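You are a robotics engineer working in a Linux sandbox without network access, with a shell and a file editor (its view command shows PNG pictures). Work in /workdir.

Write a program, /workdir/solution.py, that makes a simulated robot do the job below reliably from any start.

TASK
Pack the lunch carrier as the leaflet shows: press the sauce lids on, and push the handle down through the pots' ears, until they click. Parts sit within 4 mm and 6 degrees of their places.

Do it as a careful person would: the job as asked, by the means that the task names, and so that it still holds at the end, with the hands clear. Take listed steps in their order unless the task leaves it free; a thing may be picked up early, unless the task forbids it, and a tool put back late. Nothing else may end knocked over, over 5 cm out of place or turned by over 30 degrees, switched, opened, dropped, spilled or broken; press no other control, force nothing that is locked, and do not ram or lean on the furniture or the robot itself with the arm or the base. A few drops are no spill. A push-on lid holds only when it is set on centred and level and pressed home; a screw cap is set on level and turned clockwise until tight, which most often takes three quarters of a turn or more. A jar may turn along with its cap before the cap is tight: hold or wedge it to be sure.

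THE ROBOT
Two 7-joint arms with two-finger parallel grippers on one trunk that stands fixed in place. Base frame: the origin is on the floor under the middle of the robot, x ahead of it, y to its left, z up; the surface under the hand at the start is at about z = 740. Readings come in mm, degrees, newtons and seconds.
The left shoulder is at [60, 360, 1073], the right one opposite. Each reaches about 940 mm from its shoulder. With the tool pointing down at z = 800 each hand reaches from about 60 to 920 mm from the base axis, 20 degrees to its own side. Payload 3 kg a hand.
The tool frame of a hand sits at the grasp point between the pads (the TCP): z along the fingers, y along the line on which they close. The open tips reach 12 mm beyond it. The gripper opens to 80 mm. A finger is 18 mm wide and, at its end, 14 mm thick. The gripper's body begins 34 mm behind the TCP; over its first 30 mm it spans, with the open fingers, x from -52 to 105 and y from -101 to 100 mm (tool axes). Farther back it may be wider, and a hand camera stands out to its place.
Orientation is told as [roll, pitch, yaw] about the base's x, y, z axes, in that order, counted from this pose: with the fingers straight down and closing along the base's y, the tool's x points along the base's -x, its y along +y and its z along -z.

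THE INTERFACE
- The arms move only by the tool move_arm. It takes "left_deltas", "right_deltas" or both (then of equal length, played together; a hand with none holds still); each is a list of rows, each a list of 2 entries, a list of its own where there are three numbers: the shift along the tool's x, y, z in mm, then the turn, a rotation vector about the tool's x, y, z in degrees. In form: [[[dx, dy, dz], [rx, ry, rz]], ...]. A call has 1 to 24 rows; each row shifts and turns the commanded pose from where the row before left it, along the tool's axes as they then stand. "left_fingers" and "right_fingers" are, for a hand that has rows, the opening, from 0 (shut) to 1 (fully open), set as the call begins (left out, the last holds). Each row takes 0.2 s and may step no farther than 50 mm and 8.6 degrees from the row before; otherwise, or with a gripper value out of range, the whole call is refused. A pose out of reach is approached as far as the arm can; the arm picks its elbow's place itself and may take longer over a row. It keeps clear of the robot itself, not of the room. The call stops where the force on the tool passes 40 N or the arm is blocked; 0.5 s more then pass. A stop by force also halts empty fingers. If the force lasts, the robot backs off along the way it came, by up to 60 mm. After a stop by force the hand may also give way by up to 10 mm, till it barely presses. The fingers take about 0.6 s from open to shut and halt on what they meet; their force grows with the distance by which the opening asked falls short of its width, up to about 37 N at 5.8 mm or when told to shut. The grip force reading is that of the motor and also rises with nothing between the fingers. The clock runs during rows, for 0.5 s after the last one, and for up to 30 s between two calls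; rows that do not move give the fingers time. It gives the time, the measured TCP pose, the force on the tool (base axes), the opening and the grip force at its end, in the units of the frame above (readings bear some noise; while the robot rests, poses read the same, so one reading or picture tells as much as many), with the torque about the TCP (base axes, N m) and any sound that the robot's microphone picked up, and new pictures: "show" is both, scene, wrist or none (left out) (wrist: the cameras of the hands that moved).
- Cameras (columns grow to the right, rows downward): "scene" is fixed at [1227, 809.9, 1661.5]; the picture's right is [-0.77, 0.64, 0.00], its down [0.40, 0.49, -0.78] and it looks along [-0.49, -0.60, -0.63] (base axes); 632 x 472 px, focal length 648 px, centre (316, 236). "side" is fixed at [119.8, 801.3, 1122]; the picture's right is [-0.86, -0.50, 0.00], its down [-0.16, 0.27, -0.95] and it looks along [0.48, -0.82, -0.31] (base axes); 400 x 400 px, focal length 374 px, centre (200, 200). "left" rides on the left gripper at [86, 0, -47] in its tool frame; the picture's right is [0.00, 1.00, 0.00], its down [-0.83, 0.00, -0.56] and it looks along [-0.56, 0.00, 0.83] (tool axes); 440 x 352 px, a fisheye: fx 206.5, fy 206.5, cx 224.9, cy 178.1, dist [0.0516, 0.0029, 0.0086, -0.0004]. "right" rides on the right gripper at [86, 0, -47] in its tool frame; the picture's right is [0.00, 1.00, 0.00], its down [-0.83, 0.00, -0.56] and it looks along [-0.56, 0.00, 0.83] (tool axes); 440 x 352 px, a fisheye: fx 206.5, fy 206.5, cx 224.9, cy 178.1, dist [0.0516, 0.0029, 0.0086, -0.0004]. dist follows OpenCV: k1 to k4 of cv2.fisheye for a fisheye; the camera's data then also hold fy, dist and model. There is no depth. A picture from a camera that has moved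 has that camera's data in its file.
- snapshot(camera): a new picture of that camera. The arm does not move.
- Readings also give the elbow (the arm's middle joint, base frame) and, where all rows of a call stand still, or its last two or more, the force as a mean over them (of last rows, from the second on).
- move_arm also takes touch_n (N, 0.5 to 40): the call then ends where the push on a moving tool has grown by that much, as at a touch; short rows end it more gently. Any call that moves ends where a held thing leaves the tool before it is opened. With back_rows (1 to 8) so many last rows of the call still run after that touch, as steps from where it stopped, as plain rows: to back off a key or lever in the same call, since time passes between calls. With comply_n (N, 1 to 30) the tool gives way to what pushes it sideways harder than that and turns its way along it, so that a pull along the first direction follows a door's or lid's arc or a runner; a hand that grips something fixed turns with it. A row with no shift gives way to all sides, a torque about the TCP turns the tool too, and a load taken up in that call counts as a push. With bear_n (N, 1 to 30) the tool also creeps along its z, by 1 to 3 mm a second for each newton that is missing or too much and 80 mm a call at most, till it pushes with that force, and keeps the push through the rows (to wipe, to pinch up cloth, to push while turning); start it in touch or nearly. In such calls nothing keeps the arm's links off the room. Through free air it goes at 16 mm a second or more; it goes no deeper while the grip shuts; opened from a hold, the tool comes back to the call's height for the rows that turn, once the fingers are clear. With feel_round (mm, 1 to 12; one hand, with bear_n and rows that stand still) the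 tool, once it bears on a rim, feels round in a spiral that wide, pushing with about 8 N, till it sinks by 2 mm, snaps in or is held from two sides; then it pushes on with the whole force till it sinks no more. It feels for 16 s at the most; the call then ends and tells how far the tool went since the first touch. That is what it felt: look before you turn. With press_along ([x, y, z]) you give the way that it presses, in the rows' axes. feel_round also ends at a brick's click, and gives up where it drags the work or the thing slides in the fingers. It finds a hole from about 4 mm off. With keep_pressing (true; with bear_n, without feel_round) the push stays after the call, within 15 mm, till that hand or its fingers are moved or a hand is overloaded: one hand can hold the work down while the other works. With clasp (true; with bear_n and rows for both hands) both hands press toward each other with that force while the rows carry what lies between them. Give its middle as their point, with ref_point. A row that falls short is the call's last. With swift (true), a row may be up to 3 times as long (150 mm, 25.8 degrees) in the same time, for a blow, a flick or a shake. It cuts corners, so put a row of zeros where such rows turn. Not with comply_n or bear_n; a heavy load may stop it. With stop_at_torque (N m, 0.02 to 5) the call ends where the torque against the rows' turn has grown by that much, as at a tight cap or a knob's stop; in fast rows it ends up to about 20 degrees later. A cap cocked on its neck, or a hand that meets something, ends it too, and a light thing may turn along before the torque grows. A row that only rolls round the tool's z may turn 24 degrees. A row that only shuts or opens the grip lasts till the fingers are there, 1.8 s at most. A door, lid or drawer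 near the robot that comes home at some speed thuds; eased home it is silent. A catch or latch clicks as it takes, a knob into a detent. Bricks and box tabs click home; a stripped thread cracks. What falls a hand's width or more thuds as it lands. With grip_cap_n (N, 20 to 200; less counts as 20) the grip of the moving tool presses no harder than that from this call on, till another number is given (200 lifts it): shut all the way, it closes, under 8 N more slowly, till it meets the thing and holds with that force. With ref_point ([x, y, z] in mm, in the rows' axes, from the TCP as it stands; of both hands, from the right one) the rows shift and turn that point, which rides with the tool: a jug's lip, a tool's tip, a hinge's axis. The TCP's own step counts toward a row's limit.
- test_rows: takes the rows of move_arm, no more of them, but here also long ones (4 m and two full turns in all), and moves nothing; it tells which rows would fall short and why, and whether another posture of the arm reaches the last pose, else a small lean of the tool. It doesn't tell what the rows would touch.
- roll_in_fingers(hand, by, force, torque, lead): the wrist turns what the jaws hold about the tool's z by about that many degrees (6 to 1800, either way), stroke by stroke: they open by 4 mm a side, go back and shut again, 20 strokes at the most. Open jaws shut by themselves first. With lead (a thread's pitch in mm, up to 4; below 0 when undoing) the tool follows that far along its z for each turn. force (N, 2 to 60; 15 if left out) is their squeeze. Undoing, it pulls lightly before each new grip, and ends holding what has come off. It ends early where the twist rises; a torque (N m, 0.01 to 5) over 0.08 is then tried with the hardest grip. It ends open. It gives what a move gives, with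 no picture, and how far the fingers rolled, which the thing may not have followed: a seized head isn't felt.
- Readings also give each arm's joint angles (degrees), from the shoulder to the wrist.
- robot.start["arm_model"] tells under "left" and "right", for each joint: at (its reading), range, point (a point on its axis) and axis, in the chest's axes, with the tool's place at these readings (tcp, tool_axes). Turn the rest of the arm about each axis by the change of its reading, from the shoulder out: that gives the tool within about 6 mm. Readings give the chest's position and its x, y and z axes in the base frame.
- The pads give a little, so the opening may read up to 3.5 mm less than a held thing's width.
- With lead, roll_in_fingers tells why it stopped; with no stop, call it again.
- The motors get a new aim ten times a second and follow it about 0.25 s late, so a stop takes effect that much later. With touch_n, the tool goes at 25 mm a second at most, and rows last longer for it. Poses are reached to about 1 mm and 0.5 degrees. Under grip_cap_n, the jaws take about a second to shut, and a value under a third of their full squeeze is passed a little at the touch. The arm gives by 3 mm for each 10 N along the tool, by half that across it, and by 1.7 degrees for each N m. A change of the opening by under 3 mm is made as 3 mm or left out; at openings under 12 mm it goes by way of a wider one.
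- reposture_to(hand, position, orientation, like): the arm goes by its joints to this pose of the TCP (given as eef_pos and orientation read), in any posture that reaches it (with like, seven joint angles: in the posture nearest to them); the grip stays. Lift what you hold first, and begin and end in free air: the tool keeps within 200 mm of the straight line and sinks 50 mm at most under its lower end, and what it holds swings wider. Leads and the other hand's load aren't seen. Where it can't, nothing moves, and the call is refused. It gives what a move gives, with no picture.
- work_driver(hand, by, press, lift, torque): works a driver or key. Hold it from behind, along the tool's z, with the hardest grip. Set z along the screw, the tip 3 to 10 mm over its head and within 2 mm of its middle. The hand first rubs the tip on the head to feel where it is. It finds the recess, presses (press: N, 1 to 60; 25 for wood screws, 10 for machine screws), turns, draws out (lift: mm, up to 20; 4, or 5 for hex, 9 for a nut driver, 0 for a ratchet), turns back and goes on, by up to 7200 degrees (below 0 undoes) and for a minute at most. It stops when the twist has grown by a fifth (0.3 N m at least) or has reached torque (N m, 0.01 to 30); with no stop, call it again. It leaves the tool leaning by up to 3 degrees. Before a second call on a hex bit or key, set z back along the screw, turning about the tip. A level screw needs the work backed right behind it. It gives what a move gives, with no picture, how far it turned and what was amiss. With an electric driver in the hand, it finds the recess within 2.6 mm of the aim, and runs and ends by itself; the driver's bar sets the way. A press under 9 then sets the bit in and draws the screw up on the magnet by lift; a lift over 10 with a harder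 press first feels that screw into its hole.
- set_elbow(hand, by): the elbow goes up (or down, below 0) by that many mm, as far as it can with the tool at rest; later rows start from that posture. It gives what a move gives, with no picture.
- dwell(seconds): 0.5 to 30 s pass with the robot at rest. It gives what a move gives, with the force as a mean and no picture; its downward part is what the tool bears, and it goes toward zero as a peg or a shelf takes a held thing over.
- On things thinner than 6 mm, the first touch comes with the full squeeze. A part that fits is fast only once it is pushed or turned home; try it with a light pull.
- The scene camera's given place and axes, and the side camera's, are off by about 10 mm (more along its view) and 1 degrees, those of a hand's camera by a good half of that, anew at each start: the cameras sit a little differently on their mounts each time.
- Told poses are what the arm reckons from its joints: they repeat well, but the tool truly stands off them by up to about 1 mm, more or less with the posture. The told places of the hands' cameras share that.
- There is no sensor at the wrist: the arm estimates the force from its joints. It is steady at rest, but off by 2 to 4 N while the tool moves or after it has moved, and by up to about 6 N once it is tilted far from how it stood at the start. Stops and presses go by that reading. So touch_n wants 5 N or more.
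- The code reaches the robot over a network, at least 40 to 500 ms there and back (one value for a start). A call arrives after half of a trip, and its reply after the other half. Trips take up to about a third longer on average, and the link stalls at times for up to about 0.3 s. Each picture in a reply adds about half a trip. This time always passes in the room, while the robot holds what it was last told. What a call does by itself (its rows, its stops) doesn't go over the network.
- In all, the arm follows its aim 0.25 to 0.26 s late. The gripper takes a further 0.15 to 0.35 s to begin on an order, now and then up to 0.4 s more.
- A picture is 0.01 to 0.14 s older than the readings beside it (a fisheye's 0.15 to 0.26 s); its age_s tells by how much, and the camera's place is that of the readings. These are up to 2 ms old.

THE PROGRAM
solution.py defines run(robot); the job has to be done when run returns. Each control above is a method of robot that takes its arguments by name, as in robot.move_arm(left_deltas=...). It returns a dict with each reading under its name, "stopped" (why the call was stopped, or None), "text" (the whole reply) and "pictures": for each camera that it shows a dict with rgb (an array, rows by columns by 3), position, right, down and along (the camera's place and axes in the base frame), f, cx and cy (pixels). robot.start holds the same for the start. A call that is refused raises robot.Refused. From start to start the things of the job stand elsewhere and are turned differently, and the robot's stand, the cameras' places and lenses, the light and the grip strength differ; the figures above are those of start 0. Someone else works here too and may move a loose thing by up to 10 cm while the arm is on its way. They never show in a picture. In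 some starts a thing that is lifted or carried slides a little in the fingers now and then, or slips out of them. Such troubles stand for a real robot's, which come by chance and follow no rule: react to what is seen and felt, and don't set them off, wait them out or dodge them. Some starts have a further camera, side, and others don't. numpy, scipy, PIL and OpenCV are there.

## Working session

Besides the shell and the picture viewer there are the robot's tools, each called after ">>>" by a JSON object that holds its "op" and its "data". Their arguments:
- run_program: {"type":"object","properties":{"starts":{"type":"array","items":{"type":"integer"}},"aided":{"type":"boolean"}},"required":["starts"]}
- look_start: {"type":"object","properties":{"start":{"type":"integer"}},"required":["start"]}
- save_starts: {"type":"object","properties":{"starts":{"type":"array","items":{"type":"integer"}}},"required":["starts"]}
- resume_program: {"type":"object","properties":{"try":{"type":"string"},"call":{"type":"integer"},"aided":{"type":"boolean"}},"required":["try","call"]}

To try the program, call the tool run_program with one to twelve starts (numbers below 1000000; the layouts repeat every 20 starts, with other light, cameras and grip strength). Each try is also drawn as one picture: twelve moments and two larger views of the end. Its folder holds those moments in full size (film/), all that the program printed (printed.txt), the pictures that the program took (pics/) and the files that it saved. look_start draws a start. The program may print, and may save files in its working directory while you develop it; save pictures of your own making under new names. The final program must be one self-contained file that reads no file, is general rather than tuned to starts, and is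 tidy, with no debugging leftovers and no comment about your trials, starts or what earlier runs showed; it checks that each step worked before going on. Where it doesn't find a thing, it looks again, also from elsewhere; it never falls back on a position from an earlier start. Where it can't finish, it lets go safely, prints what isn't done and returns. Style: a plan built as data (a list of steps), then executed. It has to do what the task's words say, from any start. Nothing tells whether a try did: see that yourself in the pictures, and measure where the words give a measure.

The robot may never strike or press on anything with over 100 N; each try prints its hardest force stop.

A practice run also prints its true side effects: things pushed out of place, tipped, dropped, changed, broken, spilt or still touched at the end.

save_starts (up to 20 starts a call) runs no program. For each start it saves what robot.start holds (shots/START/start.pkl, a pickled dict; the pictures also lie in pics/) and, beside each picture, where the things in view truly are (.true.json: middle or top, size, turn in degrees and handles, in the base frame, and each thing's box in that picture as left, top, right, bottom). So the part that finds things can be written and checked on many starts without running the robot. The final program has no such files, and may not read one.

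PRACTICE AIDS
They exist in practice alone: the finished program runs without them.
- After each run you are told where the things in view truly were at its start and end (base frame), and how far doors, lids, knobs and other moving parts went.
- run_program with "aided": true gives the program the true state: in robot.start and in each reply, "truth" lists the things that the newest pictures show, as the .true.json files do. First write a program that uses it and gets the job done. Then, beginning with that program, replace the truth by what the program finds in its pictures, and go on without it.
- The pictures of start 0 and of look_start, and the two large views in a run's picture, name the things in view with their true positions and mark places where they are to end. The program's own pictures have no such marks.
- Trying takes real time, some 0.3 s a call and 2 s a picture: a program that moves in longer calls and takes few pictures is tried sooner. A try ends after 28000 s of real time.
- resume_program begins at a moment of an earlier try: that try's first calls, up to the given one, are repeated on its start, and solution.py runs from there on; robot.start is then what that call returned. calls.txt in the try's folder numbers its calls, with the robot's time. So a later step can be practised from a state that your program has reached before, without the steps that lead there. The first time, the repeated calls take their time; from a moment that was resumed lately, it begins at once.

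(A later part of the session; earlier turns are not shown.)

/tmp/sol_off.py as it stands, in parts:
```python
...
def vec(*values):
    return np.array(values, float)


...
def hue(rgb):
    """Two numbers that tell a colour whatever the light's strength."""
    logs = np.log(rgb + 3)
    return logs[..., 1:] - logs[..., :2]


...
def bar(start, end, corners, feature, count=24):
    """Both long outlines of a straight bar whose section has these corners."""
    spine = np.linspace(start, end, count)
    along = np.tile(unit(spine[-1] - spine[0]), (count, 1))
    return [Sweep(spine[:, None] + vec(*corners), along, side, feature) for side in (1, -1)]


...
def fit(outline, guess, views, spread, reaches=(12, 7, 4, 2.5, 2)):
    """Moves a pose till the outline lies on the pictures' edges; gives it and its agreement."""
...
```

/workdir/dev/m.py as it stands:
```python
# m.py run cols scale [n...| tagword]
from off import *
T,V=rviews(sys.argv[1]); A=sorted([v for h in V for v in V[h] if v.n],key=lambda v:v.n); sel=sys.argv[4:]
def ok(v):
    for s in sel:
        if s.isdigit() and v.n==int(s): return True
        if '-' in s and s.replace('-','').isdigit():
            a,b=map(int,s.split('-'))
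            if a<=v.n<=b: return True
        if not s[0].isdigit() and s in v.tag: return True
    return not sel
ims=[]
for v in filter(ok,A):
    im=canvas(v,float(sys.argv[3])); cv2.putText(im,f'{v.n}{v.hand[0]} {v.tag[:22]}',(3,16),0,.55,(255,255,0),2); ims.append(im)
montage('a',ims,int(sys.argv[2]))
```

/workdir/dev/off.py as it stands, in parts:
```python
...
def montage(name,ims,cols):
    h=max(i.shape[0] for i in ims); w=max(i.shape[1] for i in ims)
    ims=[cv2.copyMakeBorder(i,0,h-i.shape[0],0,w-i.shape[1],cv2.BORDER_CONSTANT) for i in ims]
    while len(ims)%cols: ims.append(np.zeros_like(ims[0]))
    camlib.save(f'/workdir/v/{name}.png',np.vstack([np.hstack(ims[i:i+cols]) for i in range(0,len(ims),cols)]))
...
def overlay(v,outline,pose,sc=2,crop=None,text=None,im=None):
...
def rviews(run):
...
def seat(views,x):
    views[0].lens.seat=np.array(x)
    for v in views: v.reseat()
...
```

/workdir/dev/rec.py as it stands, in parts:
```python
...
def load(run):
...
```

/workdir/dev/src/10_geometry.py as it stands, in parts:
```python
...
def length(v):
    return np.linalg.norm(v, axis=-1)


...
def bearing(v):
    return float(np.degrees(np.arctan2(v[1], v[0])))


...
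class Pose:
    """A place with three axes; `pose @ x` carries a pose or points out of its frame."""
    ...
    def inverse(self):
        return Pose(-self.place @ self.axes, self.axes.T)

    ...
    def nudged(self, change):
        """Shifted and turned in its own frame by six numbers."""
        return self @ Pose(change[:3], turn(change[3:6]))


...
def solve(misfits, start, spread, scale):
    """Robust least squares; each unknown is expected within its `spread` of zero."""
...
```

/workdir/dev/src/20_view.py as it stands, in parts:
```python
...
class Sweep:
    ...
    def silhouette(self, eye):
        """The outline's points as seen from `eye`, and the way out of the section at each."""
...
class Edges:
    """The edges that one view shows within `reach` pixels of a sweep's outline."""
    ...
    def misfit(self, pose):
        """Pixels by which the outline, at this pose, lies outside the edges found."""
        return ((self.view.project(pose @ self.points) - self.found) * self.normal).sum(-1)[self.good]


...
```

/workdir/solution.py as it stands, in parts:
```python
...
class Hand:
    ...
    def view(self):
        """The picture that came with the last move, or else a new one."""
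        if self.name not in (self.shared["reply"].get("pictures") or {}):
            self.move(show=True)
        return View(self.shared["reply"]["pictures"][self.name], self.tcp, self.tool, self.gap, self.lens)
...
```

View /workdir/v/a.png

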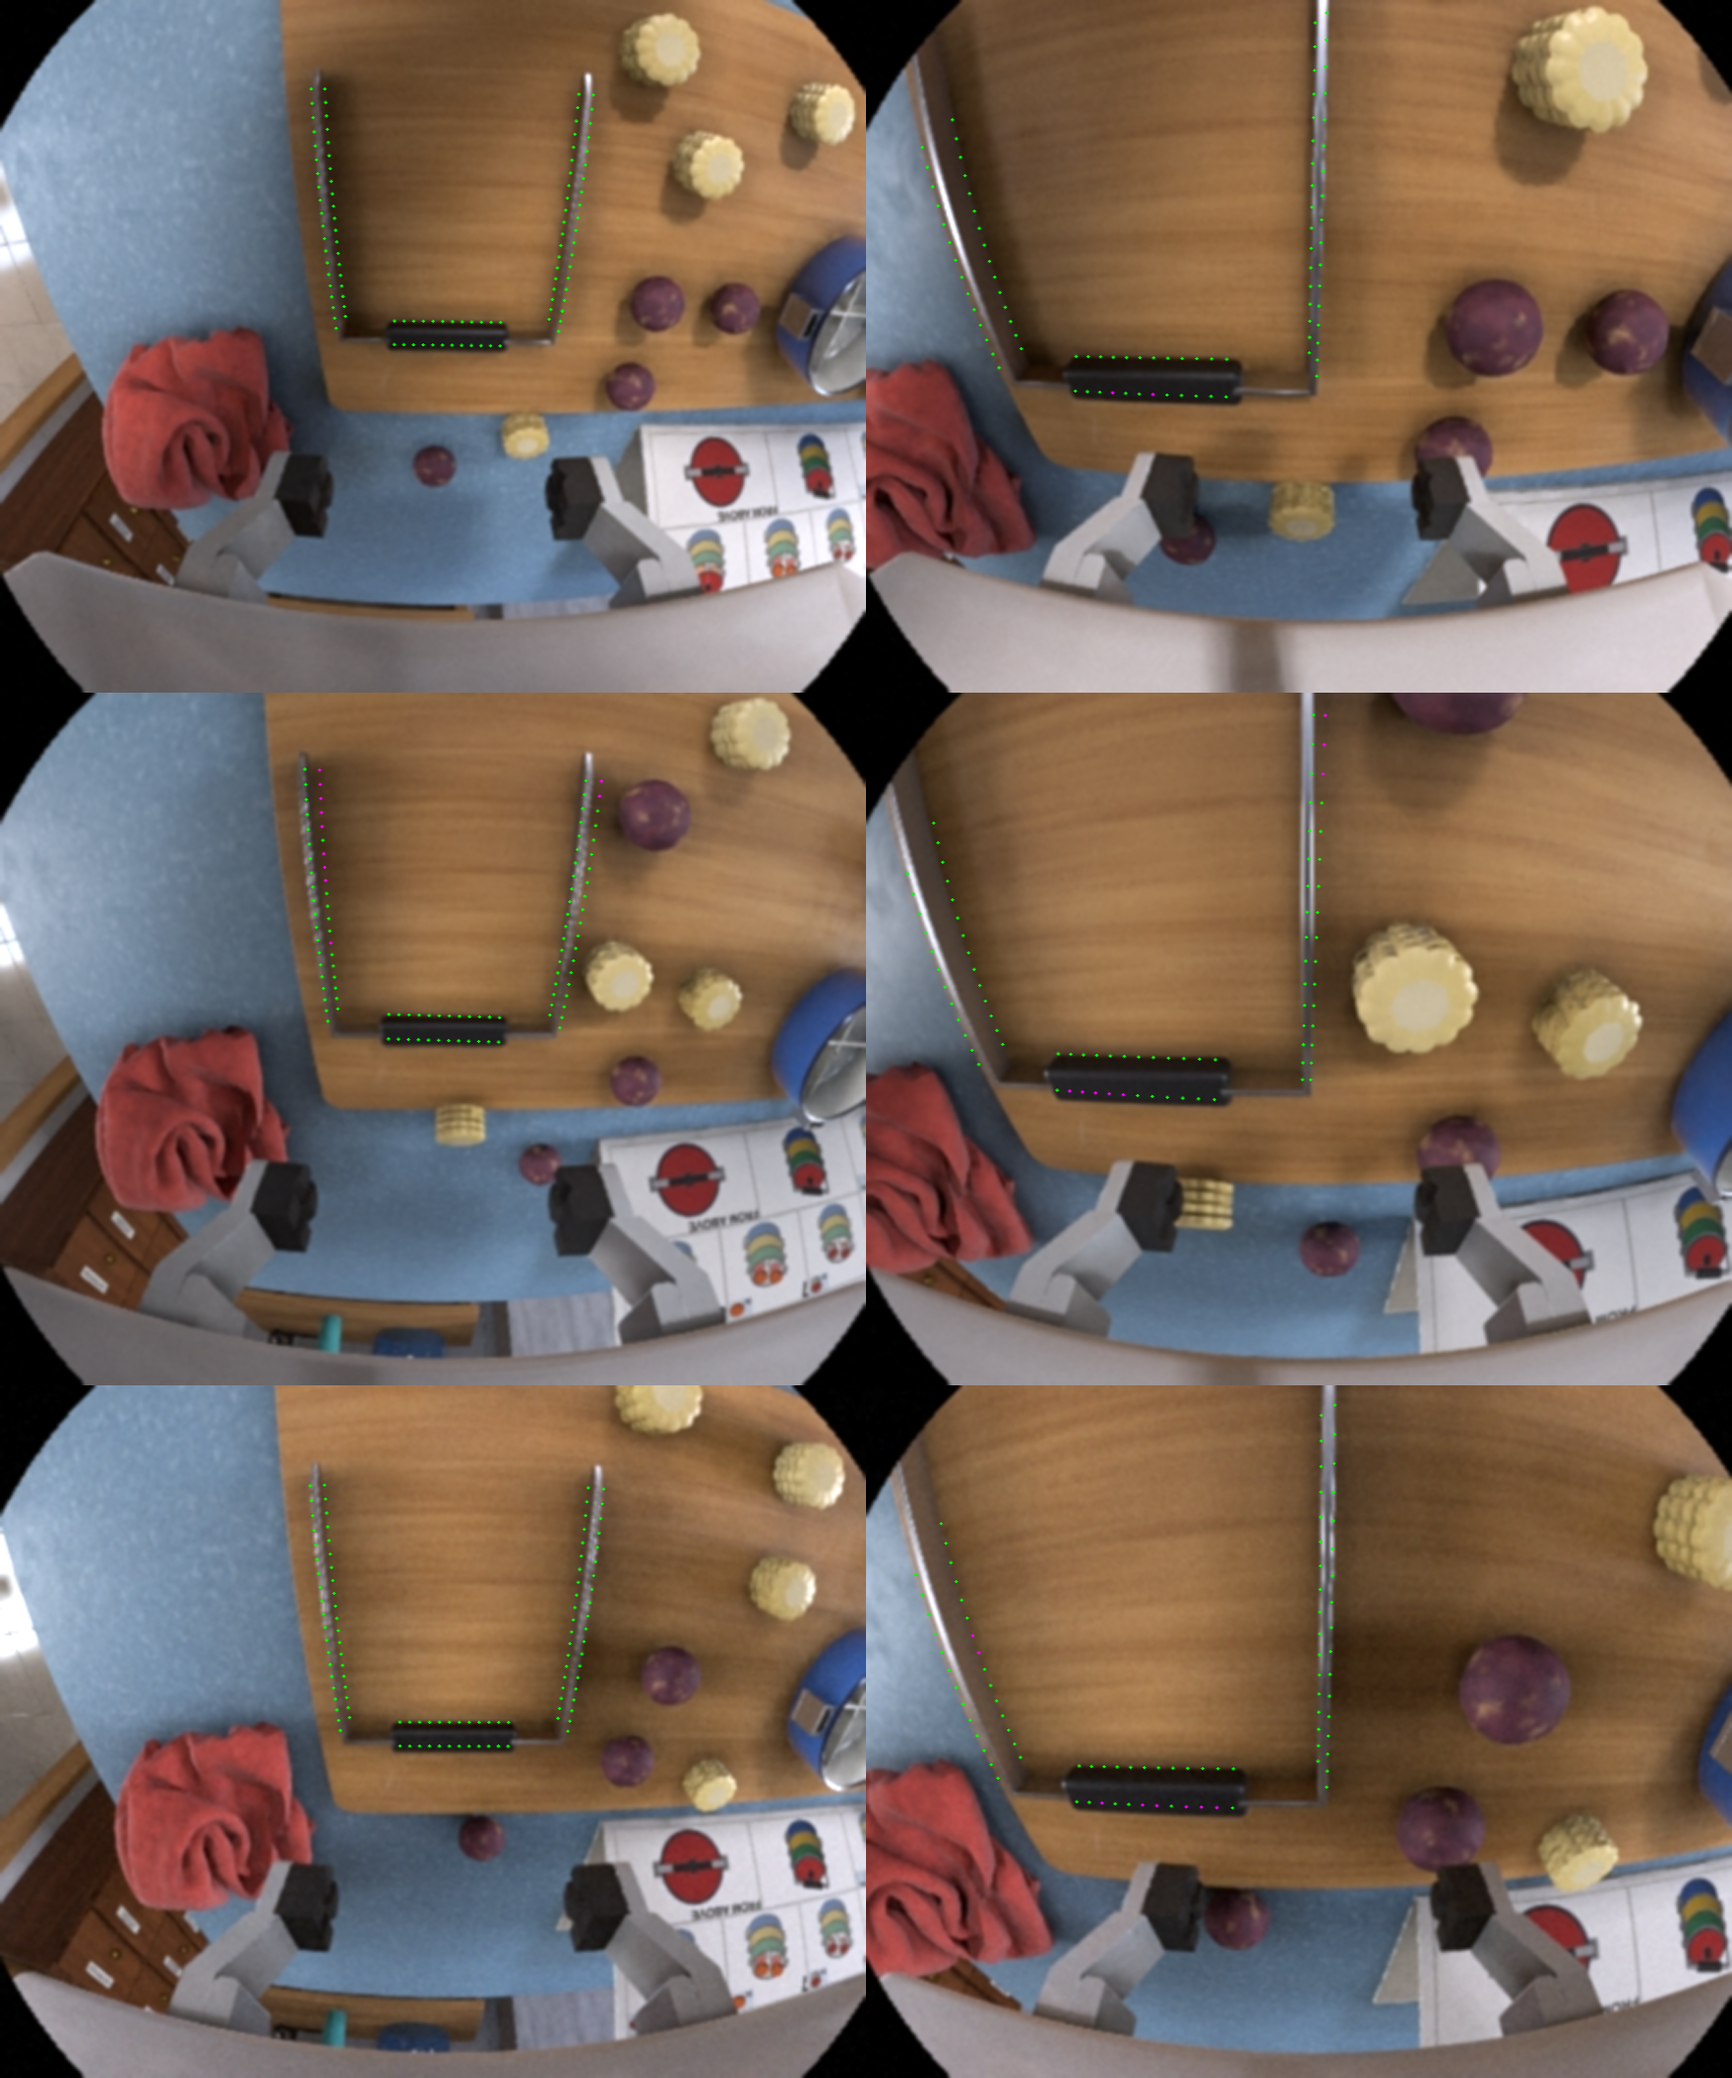

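```bash
cd /workdir/dev; cat exp5.py | head -20; cat exp4.py; python3 - <<'E'
from off import *
for r in ('007_start0','009_start0'):
    T,V=rviews(r); print([(v.n,v.hand[0],v.tag[:14]) for h in V for v in V[h]])
E
python3 m.py 009_start0 3 1.2
```

```text
def run(robot):
    sh={'reply':robot.start,'heard':0}
    R,L=Hand(robot,'right',sh),Hand(robot,'left',sh)
    def show(name):
        r=robot.snapshot(camera='scene')
        log('TRUTH',[(t['name'][:6],t['centre'],t['yaw'],t['tilt']) for t in r['truth'] if name in t['name']])
    L.move((640,400,900)); R.move((593,21,1020))
    R.move((640,-50,1000),tool=attitude(90),gap=36); R.move((640,-50,948),step=10,touch_n=8,rest=1); R.fingers(0,grip_cap_n=200)
    for dz in (3,3):
        R.move(R.aim+UP*dz,rest=2)
    show('carrier')
    R.move(R.aim-UP*15,step=2,touch_n=6,rest=1)
    for f in (6,10,14,17,20,23,26,30):
        R.move(rest=6,bear_n=f)
    for dz in (0,1,1,1,1,2):
        R.move(R.aim+UP*dz,rest=3)
    show('carrier')
EYE=vec(86,0,-47); GAZE=unit(vec(-0.56,0,0.83))
def run(robot):
    sh={'reply':robot.start,'heard':0}
    R,L=Hand(robot,'right',sh),Hand(robot,'left',sh)
    def show(name):
        r=robot.snapshot(camera='scene')
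        log('TRUTH',[(t['name'][:6],t['centre'],t['yaw'],t['tilt']) for t in r['truth'] if name in t['name']])
    Q=attitude(0,-54.4)
    log('TAG back'); R.move((570,22,1075),tool=Q,show=True); R.move((540,22,1050),show=True)
    t=vec(633,22,1047); R.move(t+UP*30,t,rest=1); R.settle(t)
    P=attitude(-90,-40); look=lambda:(L.move(show=True))
    log('TAG left'); L.move((640,400,1000),tool=P); L.move((640,400,860),(640,230,860),show=True)
    for z in (1025,1000,980,955,935,915):
        log('TAG down',z)
        s=R.move((*t[:2],z),step=4,touch_n=6,show=True); look()
        if s: break
    show('carrier')
    R.fingers(14); look(); R.move(R.aim-Q[:,2]*50,show=True); look(); show('carrier')
[(0, 'r', 'start'), (4, 'r', 'pre yellow'), (7, 'r', 'held yellow'), (9, 'r', 'beside yellow'), (14, 'r', 'placed yellow'), (18, 'r', 'pre green'), (24, 'r', 'held green'), (26, 'r', 'beside green'), (34, 'r', 'placed green'), (56, 'r', 'pre handle'), (59, 'r', 'held handle'), (60, 'r', 'held handle'), (61, 'r', 'held handle'), (62, 'r', 'held handle'), (64, 'r', 'held handle'), (65, 'r', 'held handle'), (0, 'l', 'start'), (38, 'l', 'pre red'), (42, 'l', 'held red'), (52, 'l', 'placed red')]
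[(1, 'r', 'back'), (2, 'r', 'back'), (7, 'r', 'down 1025'), (9, 'r', 'down 1000'), (11, 'r', 'down 980'), (13, 'r', 'down 955'), (15, 'r', 'down 935'), (17, 'r', 'down 915'), (22, 'r', 'down 915'), (6, 'l', 'left'), (8, 'l', 'down 1025'), (10, 'l', 'down 1000'), (12, 'l', 'down 980'), (14, 'l', 'down 955'), (16, 'l', 'down 935'), (18, 'l', 'down 915'), (21, 'l', 'down 915'), (23, 'l', 'down 915')]
```

View /workdir/v/a.png

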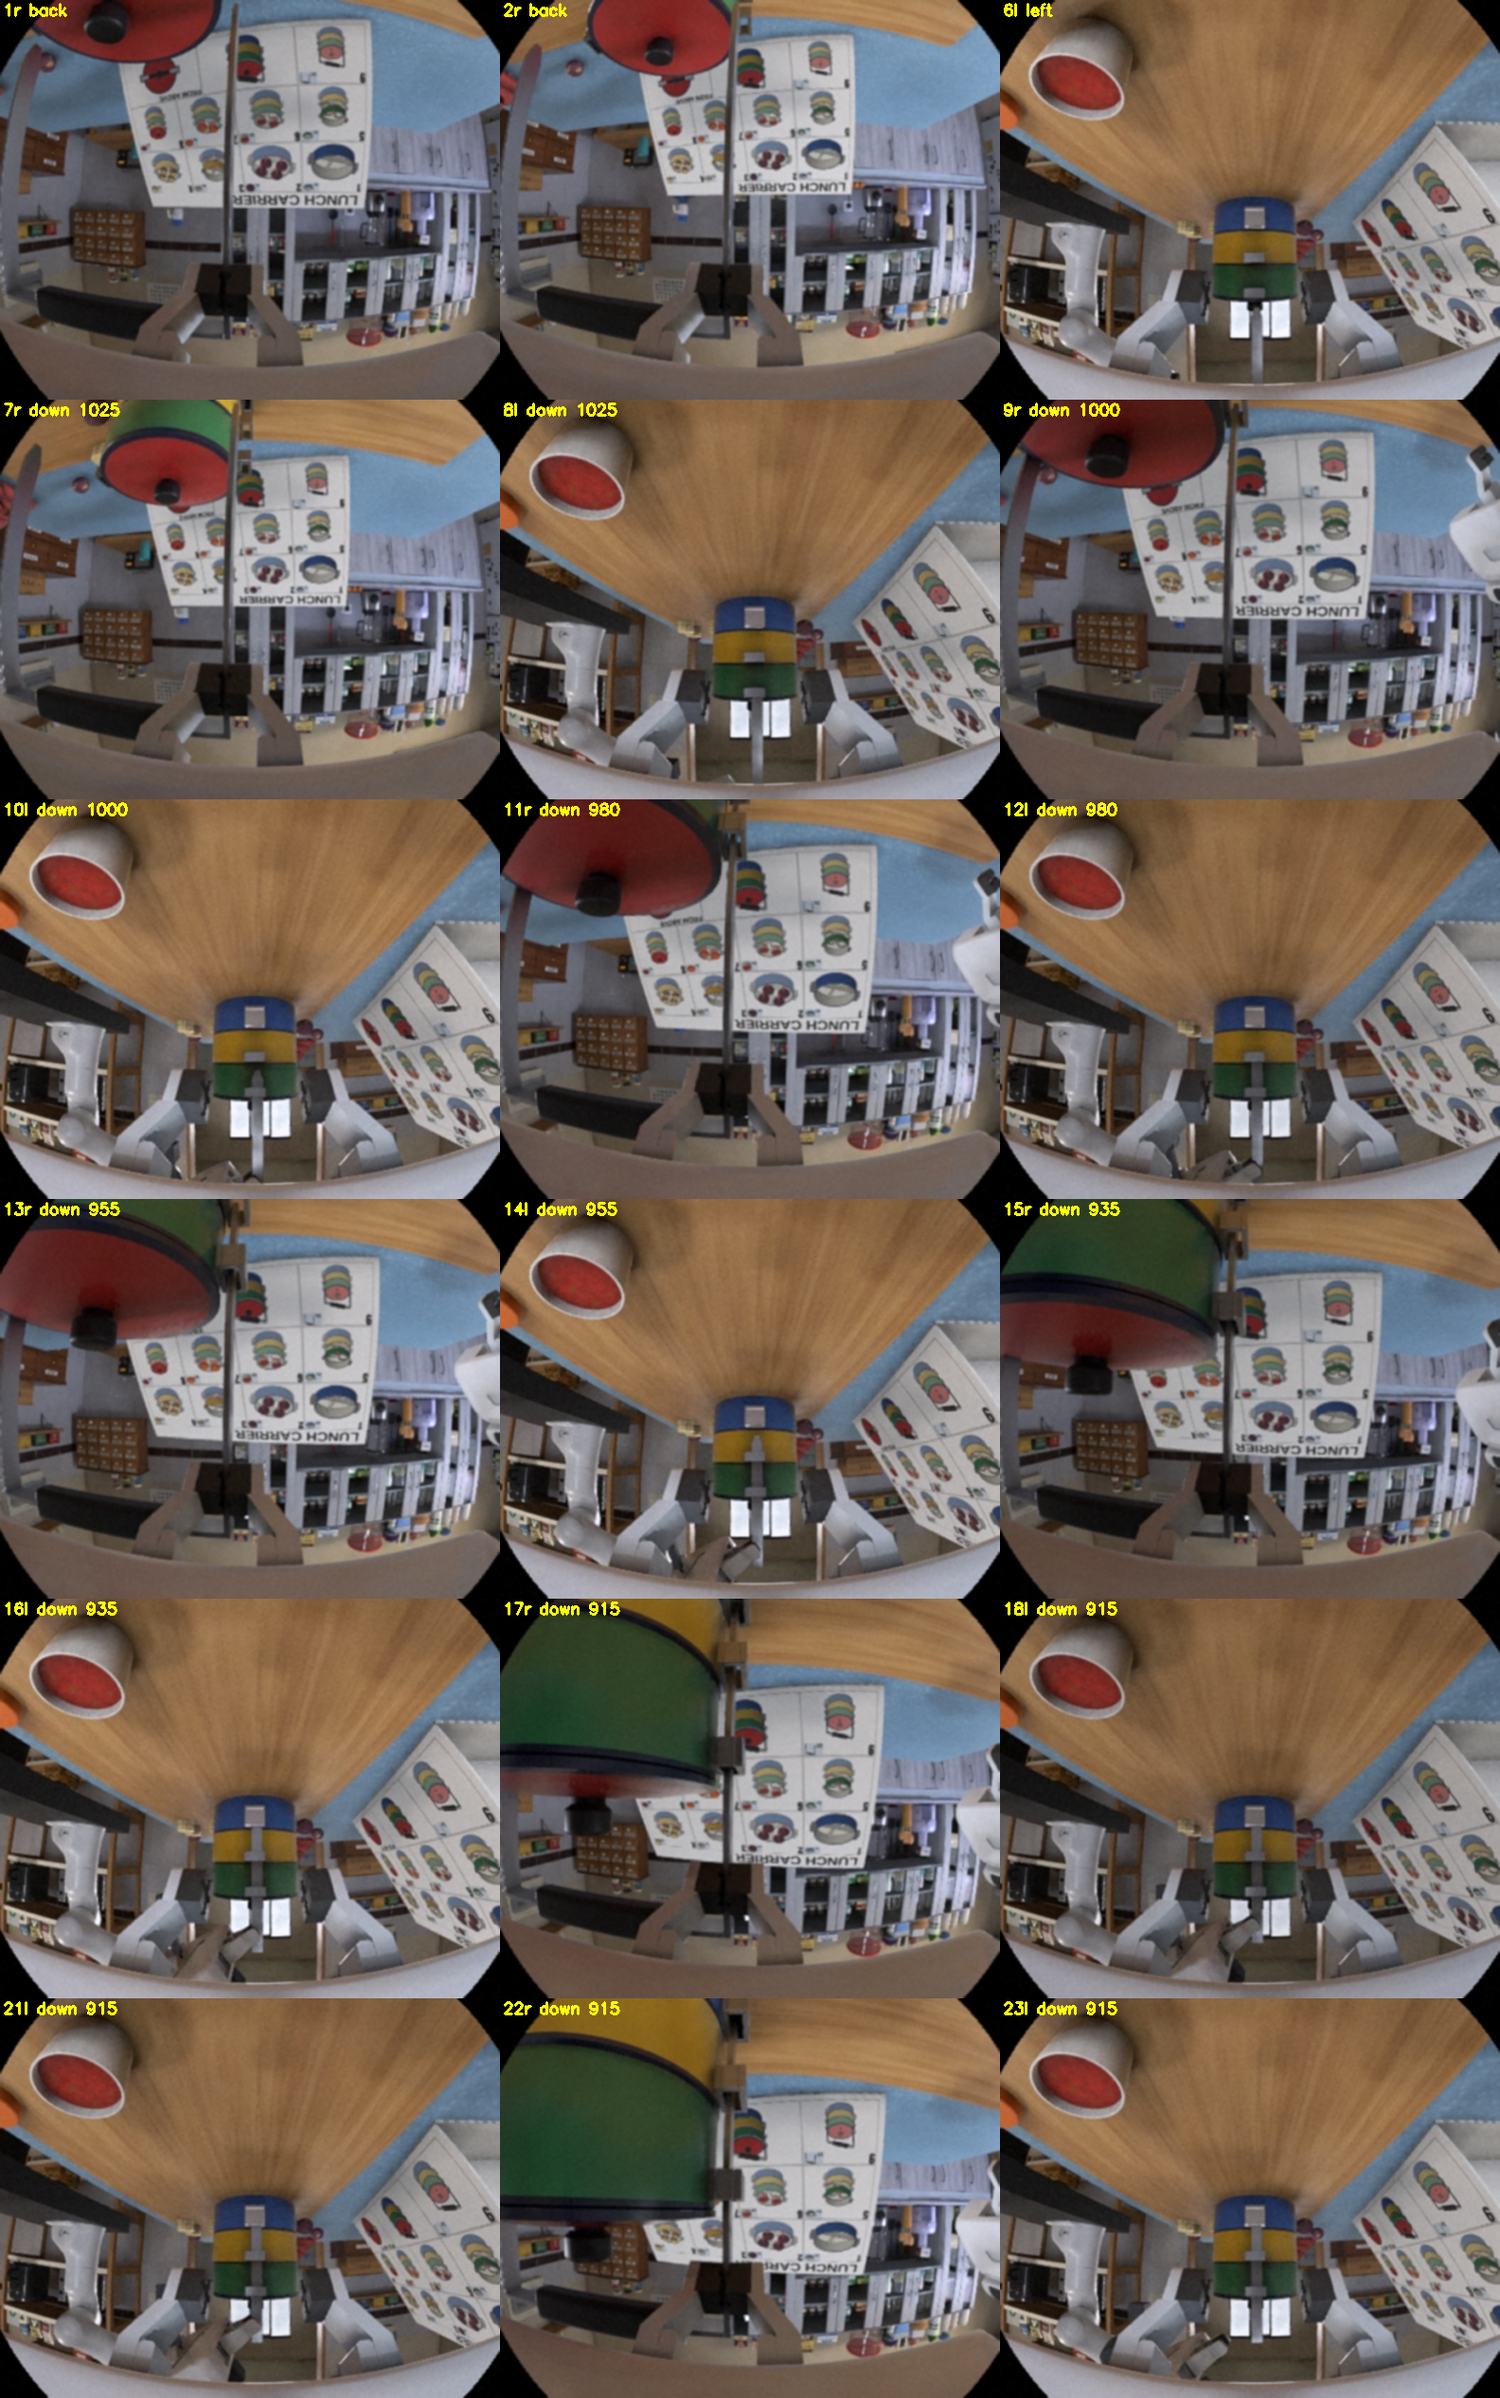

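```bash
cd /workdir/dev; cat > hd2.py <<'E'
from off import *
S=pickle.load(open('seats.pkl','rb'))
steely=lambda c:2*np.clip(hue(c)[...,1],-.35,-.12)
grey=lambda c:-2*np.clip(length(hue(c)),.12,.4)
def handle(p,f):
    strip=[(x,y,0) for x in (-p[2],p[2]) for y in (-p[3],p[3])]
    O=[]
    for s in (1,-1): O+=bar(vec(s*p[0],0,-8),vec(s*p[1],0,-155),strip,f,20)
    O+=bar(vec(-36,0,0),vec(36,0,0),[(0,y,z) for y in(-p[4],p[4]) for z in (-p[5],p[5])],darkness,12)
    O+=[bar(vec(s*p[6],-1,-4),vec(s*p[6],-1,4),[(x,y,0) for x in(-1,0) for y in(-p[4],p[4])],darkness,4)[k] for s,k in()]
    return O
FLAT=np.array([[0,0,1.],[1,0,0],[0,1,0]])
p0=vec(72.25,72.25,1.5,8,8,8,40); L=[]
for s in (21,22,28,33,35,37):
    T,VV=rviews(f'006_start{s}'); V=VV['right']; seat(V,S[s,'right'])
    y0=[t for t in T if 'yellow' in t['name']][0]['centre'][1]-175
    L.append((s,y0,Pose((680,y0-335,756),FLAT),[v for v in V if v.tag=='handle'],[v for v in V if v.tag=='survey']))
for f in (steely,grey):
    p=p0.copy()
    for it in range(3):
        P=[fit(handle(p,f),g,V,[10,0,10,0,3,0]) for s,y0,g,V,W in L]
        E=[[(k,Edges(v,sw,q,3)) for v in V for k,sw in enumerate(handle(p,f))] for (q,_),(s,y0,g,V,W) in zip(P,L)]
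        def mis(x):
            O=handle(p0+x[:7],f); out=[]
            for j,(es,(q,_)) in enumerate(zip(E,P)):
                d=x[7+3*j:][:3]
                for k,e in es:
                    e.points=O[k].silhouette(q.inverse@e.view.camera.place)[0]; out.append(e.misfit(q.nudged(vec(d[0],0,d[1],0,d[2],0))))
            return np.concatenate(out)
        x=solve(mis,np.r_[p-p0,np.zeros(18)],np.r_[np.full(7,1.),np.full(18,2.)],.6); p=p0+x[:7]
    print(p,np.median(abs(mis(x))))
    ims=[]
    for (q,a),(s,y0,g,V,W) in zip(P,L):
        r=[fit(handle(p,f),g,U,[10,0,10,0,3,0]) for U in (W,V[:1],V[1:])]
        print(s,q.place[:2]-(0,y0),round(bearing(q.axis),1),round(a,2),[(list((u.place-q.place)[:2].round(1).tolist()),round(bearing(u.axis),1),round(float(b),2)) for u,b in r])
        if s in (21,22): ims+=[overlay(v,handle(p,f),q,2)[:470,:560] for v in V]
    montage('a' if f is steely else 'b',ims,2)
E
python3 hd2.py
```

```text
[72.35 72.71  1.53  7.2   6.56  7.59 40.  ] 0.34984692446542015
21 [ 678.13 -334.08] -0.0 0.66 [([0.8, -1.2], -0.3, 0.61), ([0.2, -0.9], -0.4, 0.62), ([-0.1, 0.1], 0.0, 0.75)]
22 [ 677.05 -336.1 ] -0.0 0.69 [([0.4, -1.2], -0.3, 0.65), ([-0.0, -0.4], 0.0, 0.63), ([0.0, 0.1], -0.0, 0.76)]
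28 [ 684.25 -334.5 ] 0.4 0.69 [([0.3, -1.1], 0.1, 0.64), ([-0.0, -0.2], 0.5, 0.64), ([0.0, 0.1], 0.4, 0.77)]
33 [ 679.71 -336.25] -0.0 0.7 [([0.5, -1.0], -0.3, 0.69), ([0.2, -0.5], -0.2, 0.61), ([-0.1, 0.1], 0.0, 0.82)]
35 [ 680.45 -334.12] 0.1 0.6 [([0.4, -0.6], -0.2, 0.58), ([0.5, -0.6], -0.2, 0.57), ([-0.2, 0.0], 0.1, 0.65)]
37 [ 683.59 -334.63] 0.4 0.72 [([0.4, -0.9], 0.2, 0.66), ([0.2, -0.2], 0.3, 0.62), ([-0.1, 0.1], 0.4, 0.8)]
[72.53 72.73  1.42  7.64  6.56  7.59 40.  ] 0.4135968653287528
21 [ 678.13 -334.17] -0.1 0.66 [([0.8, -0.9], -0.3, 0.61), ([0.2, -1.2], -0.6, 0.59), ([-0.1, 0.0], -0.1, 0.76)]
22 [ 677.05 -336.24] -0.1 0.69 [([0.4, -1.1], -0.4, 0.62), ([-0.0, -0.4], -0.1, 0.6), ([0.0, 0.0], -0.1, 0.81)]
28 [ 684.25 -334.87] 0.3 0.73 [([0.4, -0.7], 0.1, 0.6), ([-0.0, 0.1], 0.4, 0.62), ([0.0, -0.1], 0.2, 0.87)]
33 [ 679.71 -336.47] -0.1 0.73 [([0.5, -0.8], -0.3, 0.72), ([0.2, -0.2], -0.2, 0.59), ([-0.1, 0.1], -0.0, 0.9)]
35 [ 680.45 -334.4 ] -0.0 0.61 [([0.4, -0.1], -0.1, 0.56), ([0.5, -0.5], -0.3, 0.55), ([-0.2, 0.0], -0.0, 0.69)]
37 [ 683.59 -334.79] 0.3 0.74 [([0.4, -0.5], 0.3, 0.66), ([0.2, 0.0], 0.4, 0.6), ([-0.1, -0.0], 0.3, 0.91)]
```

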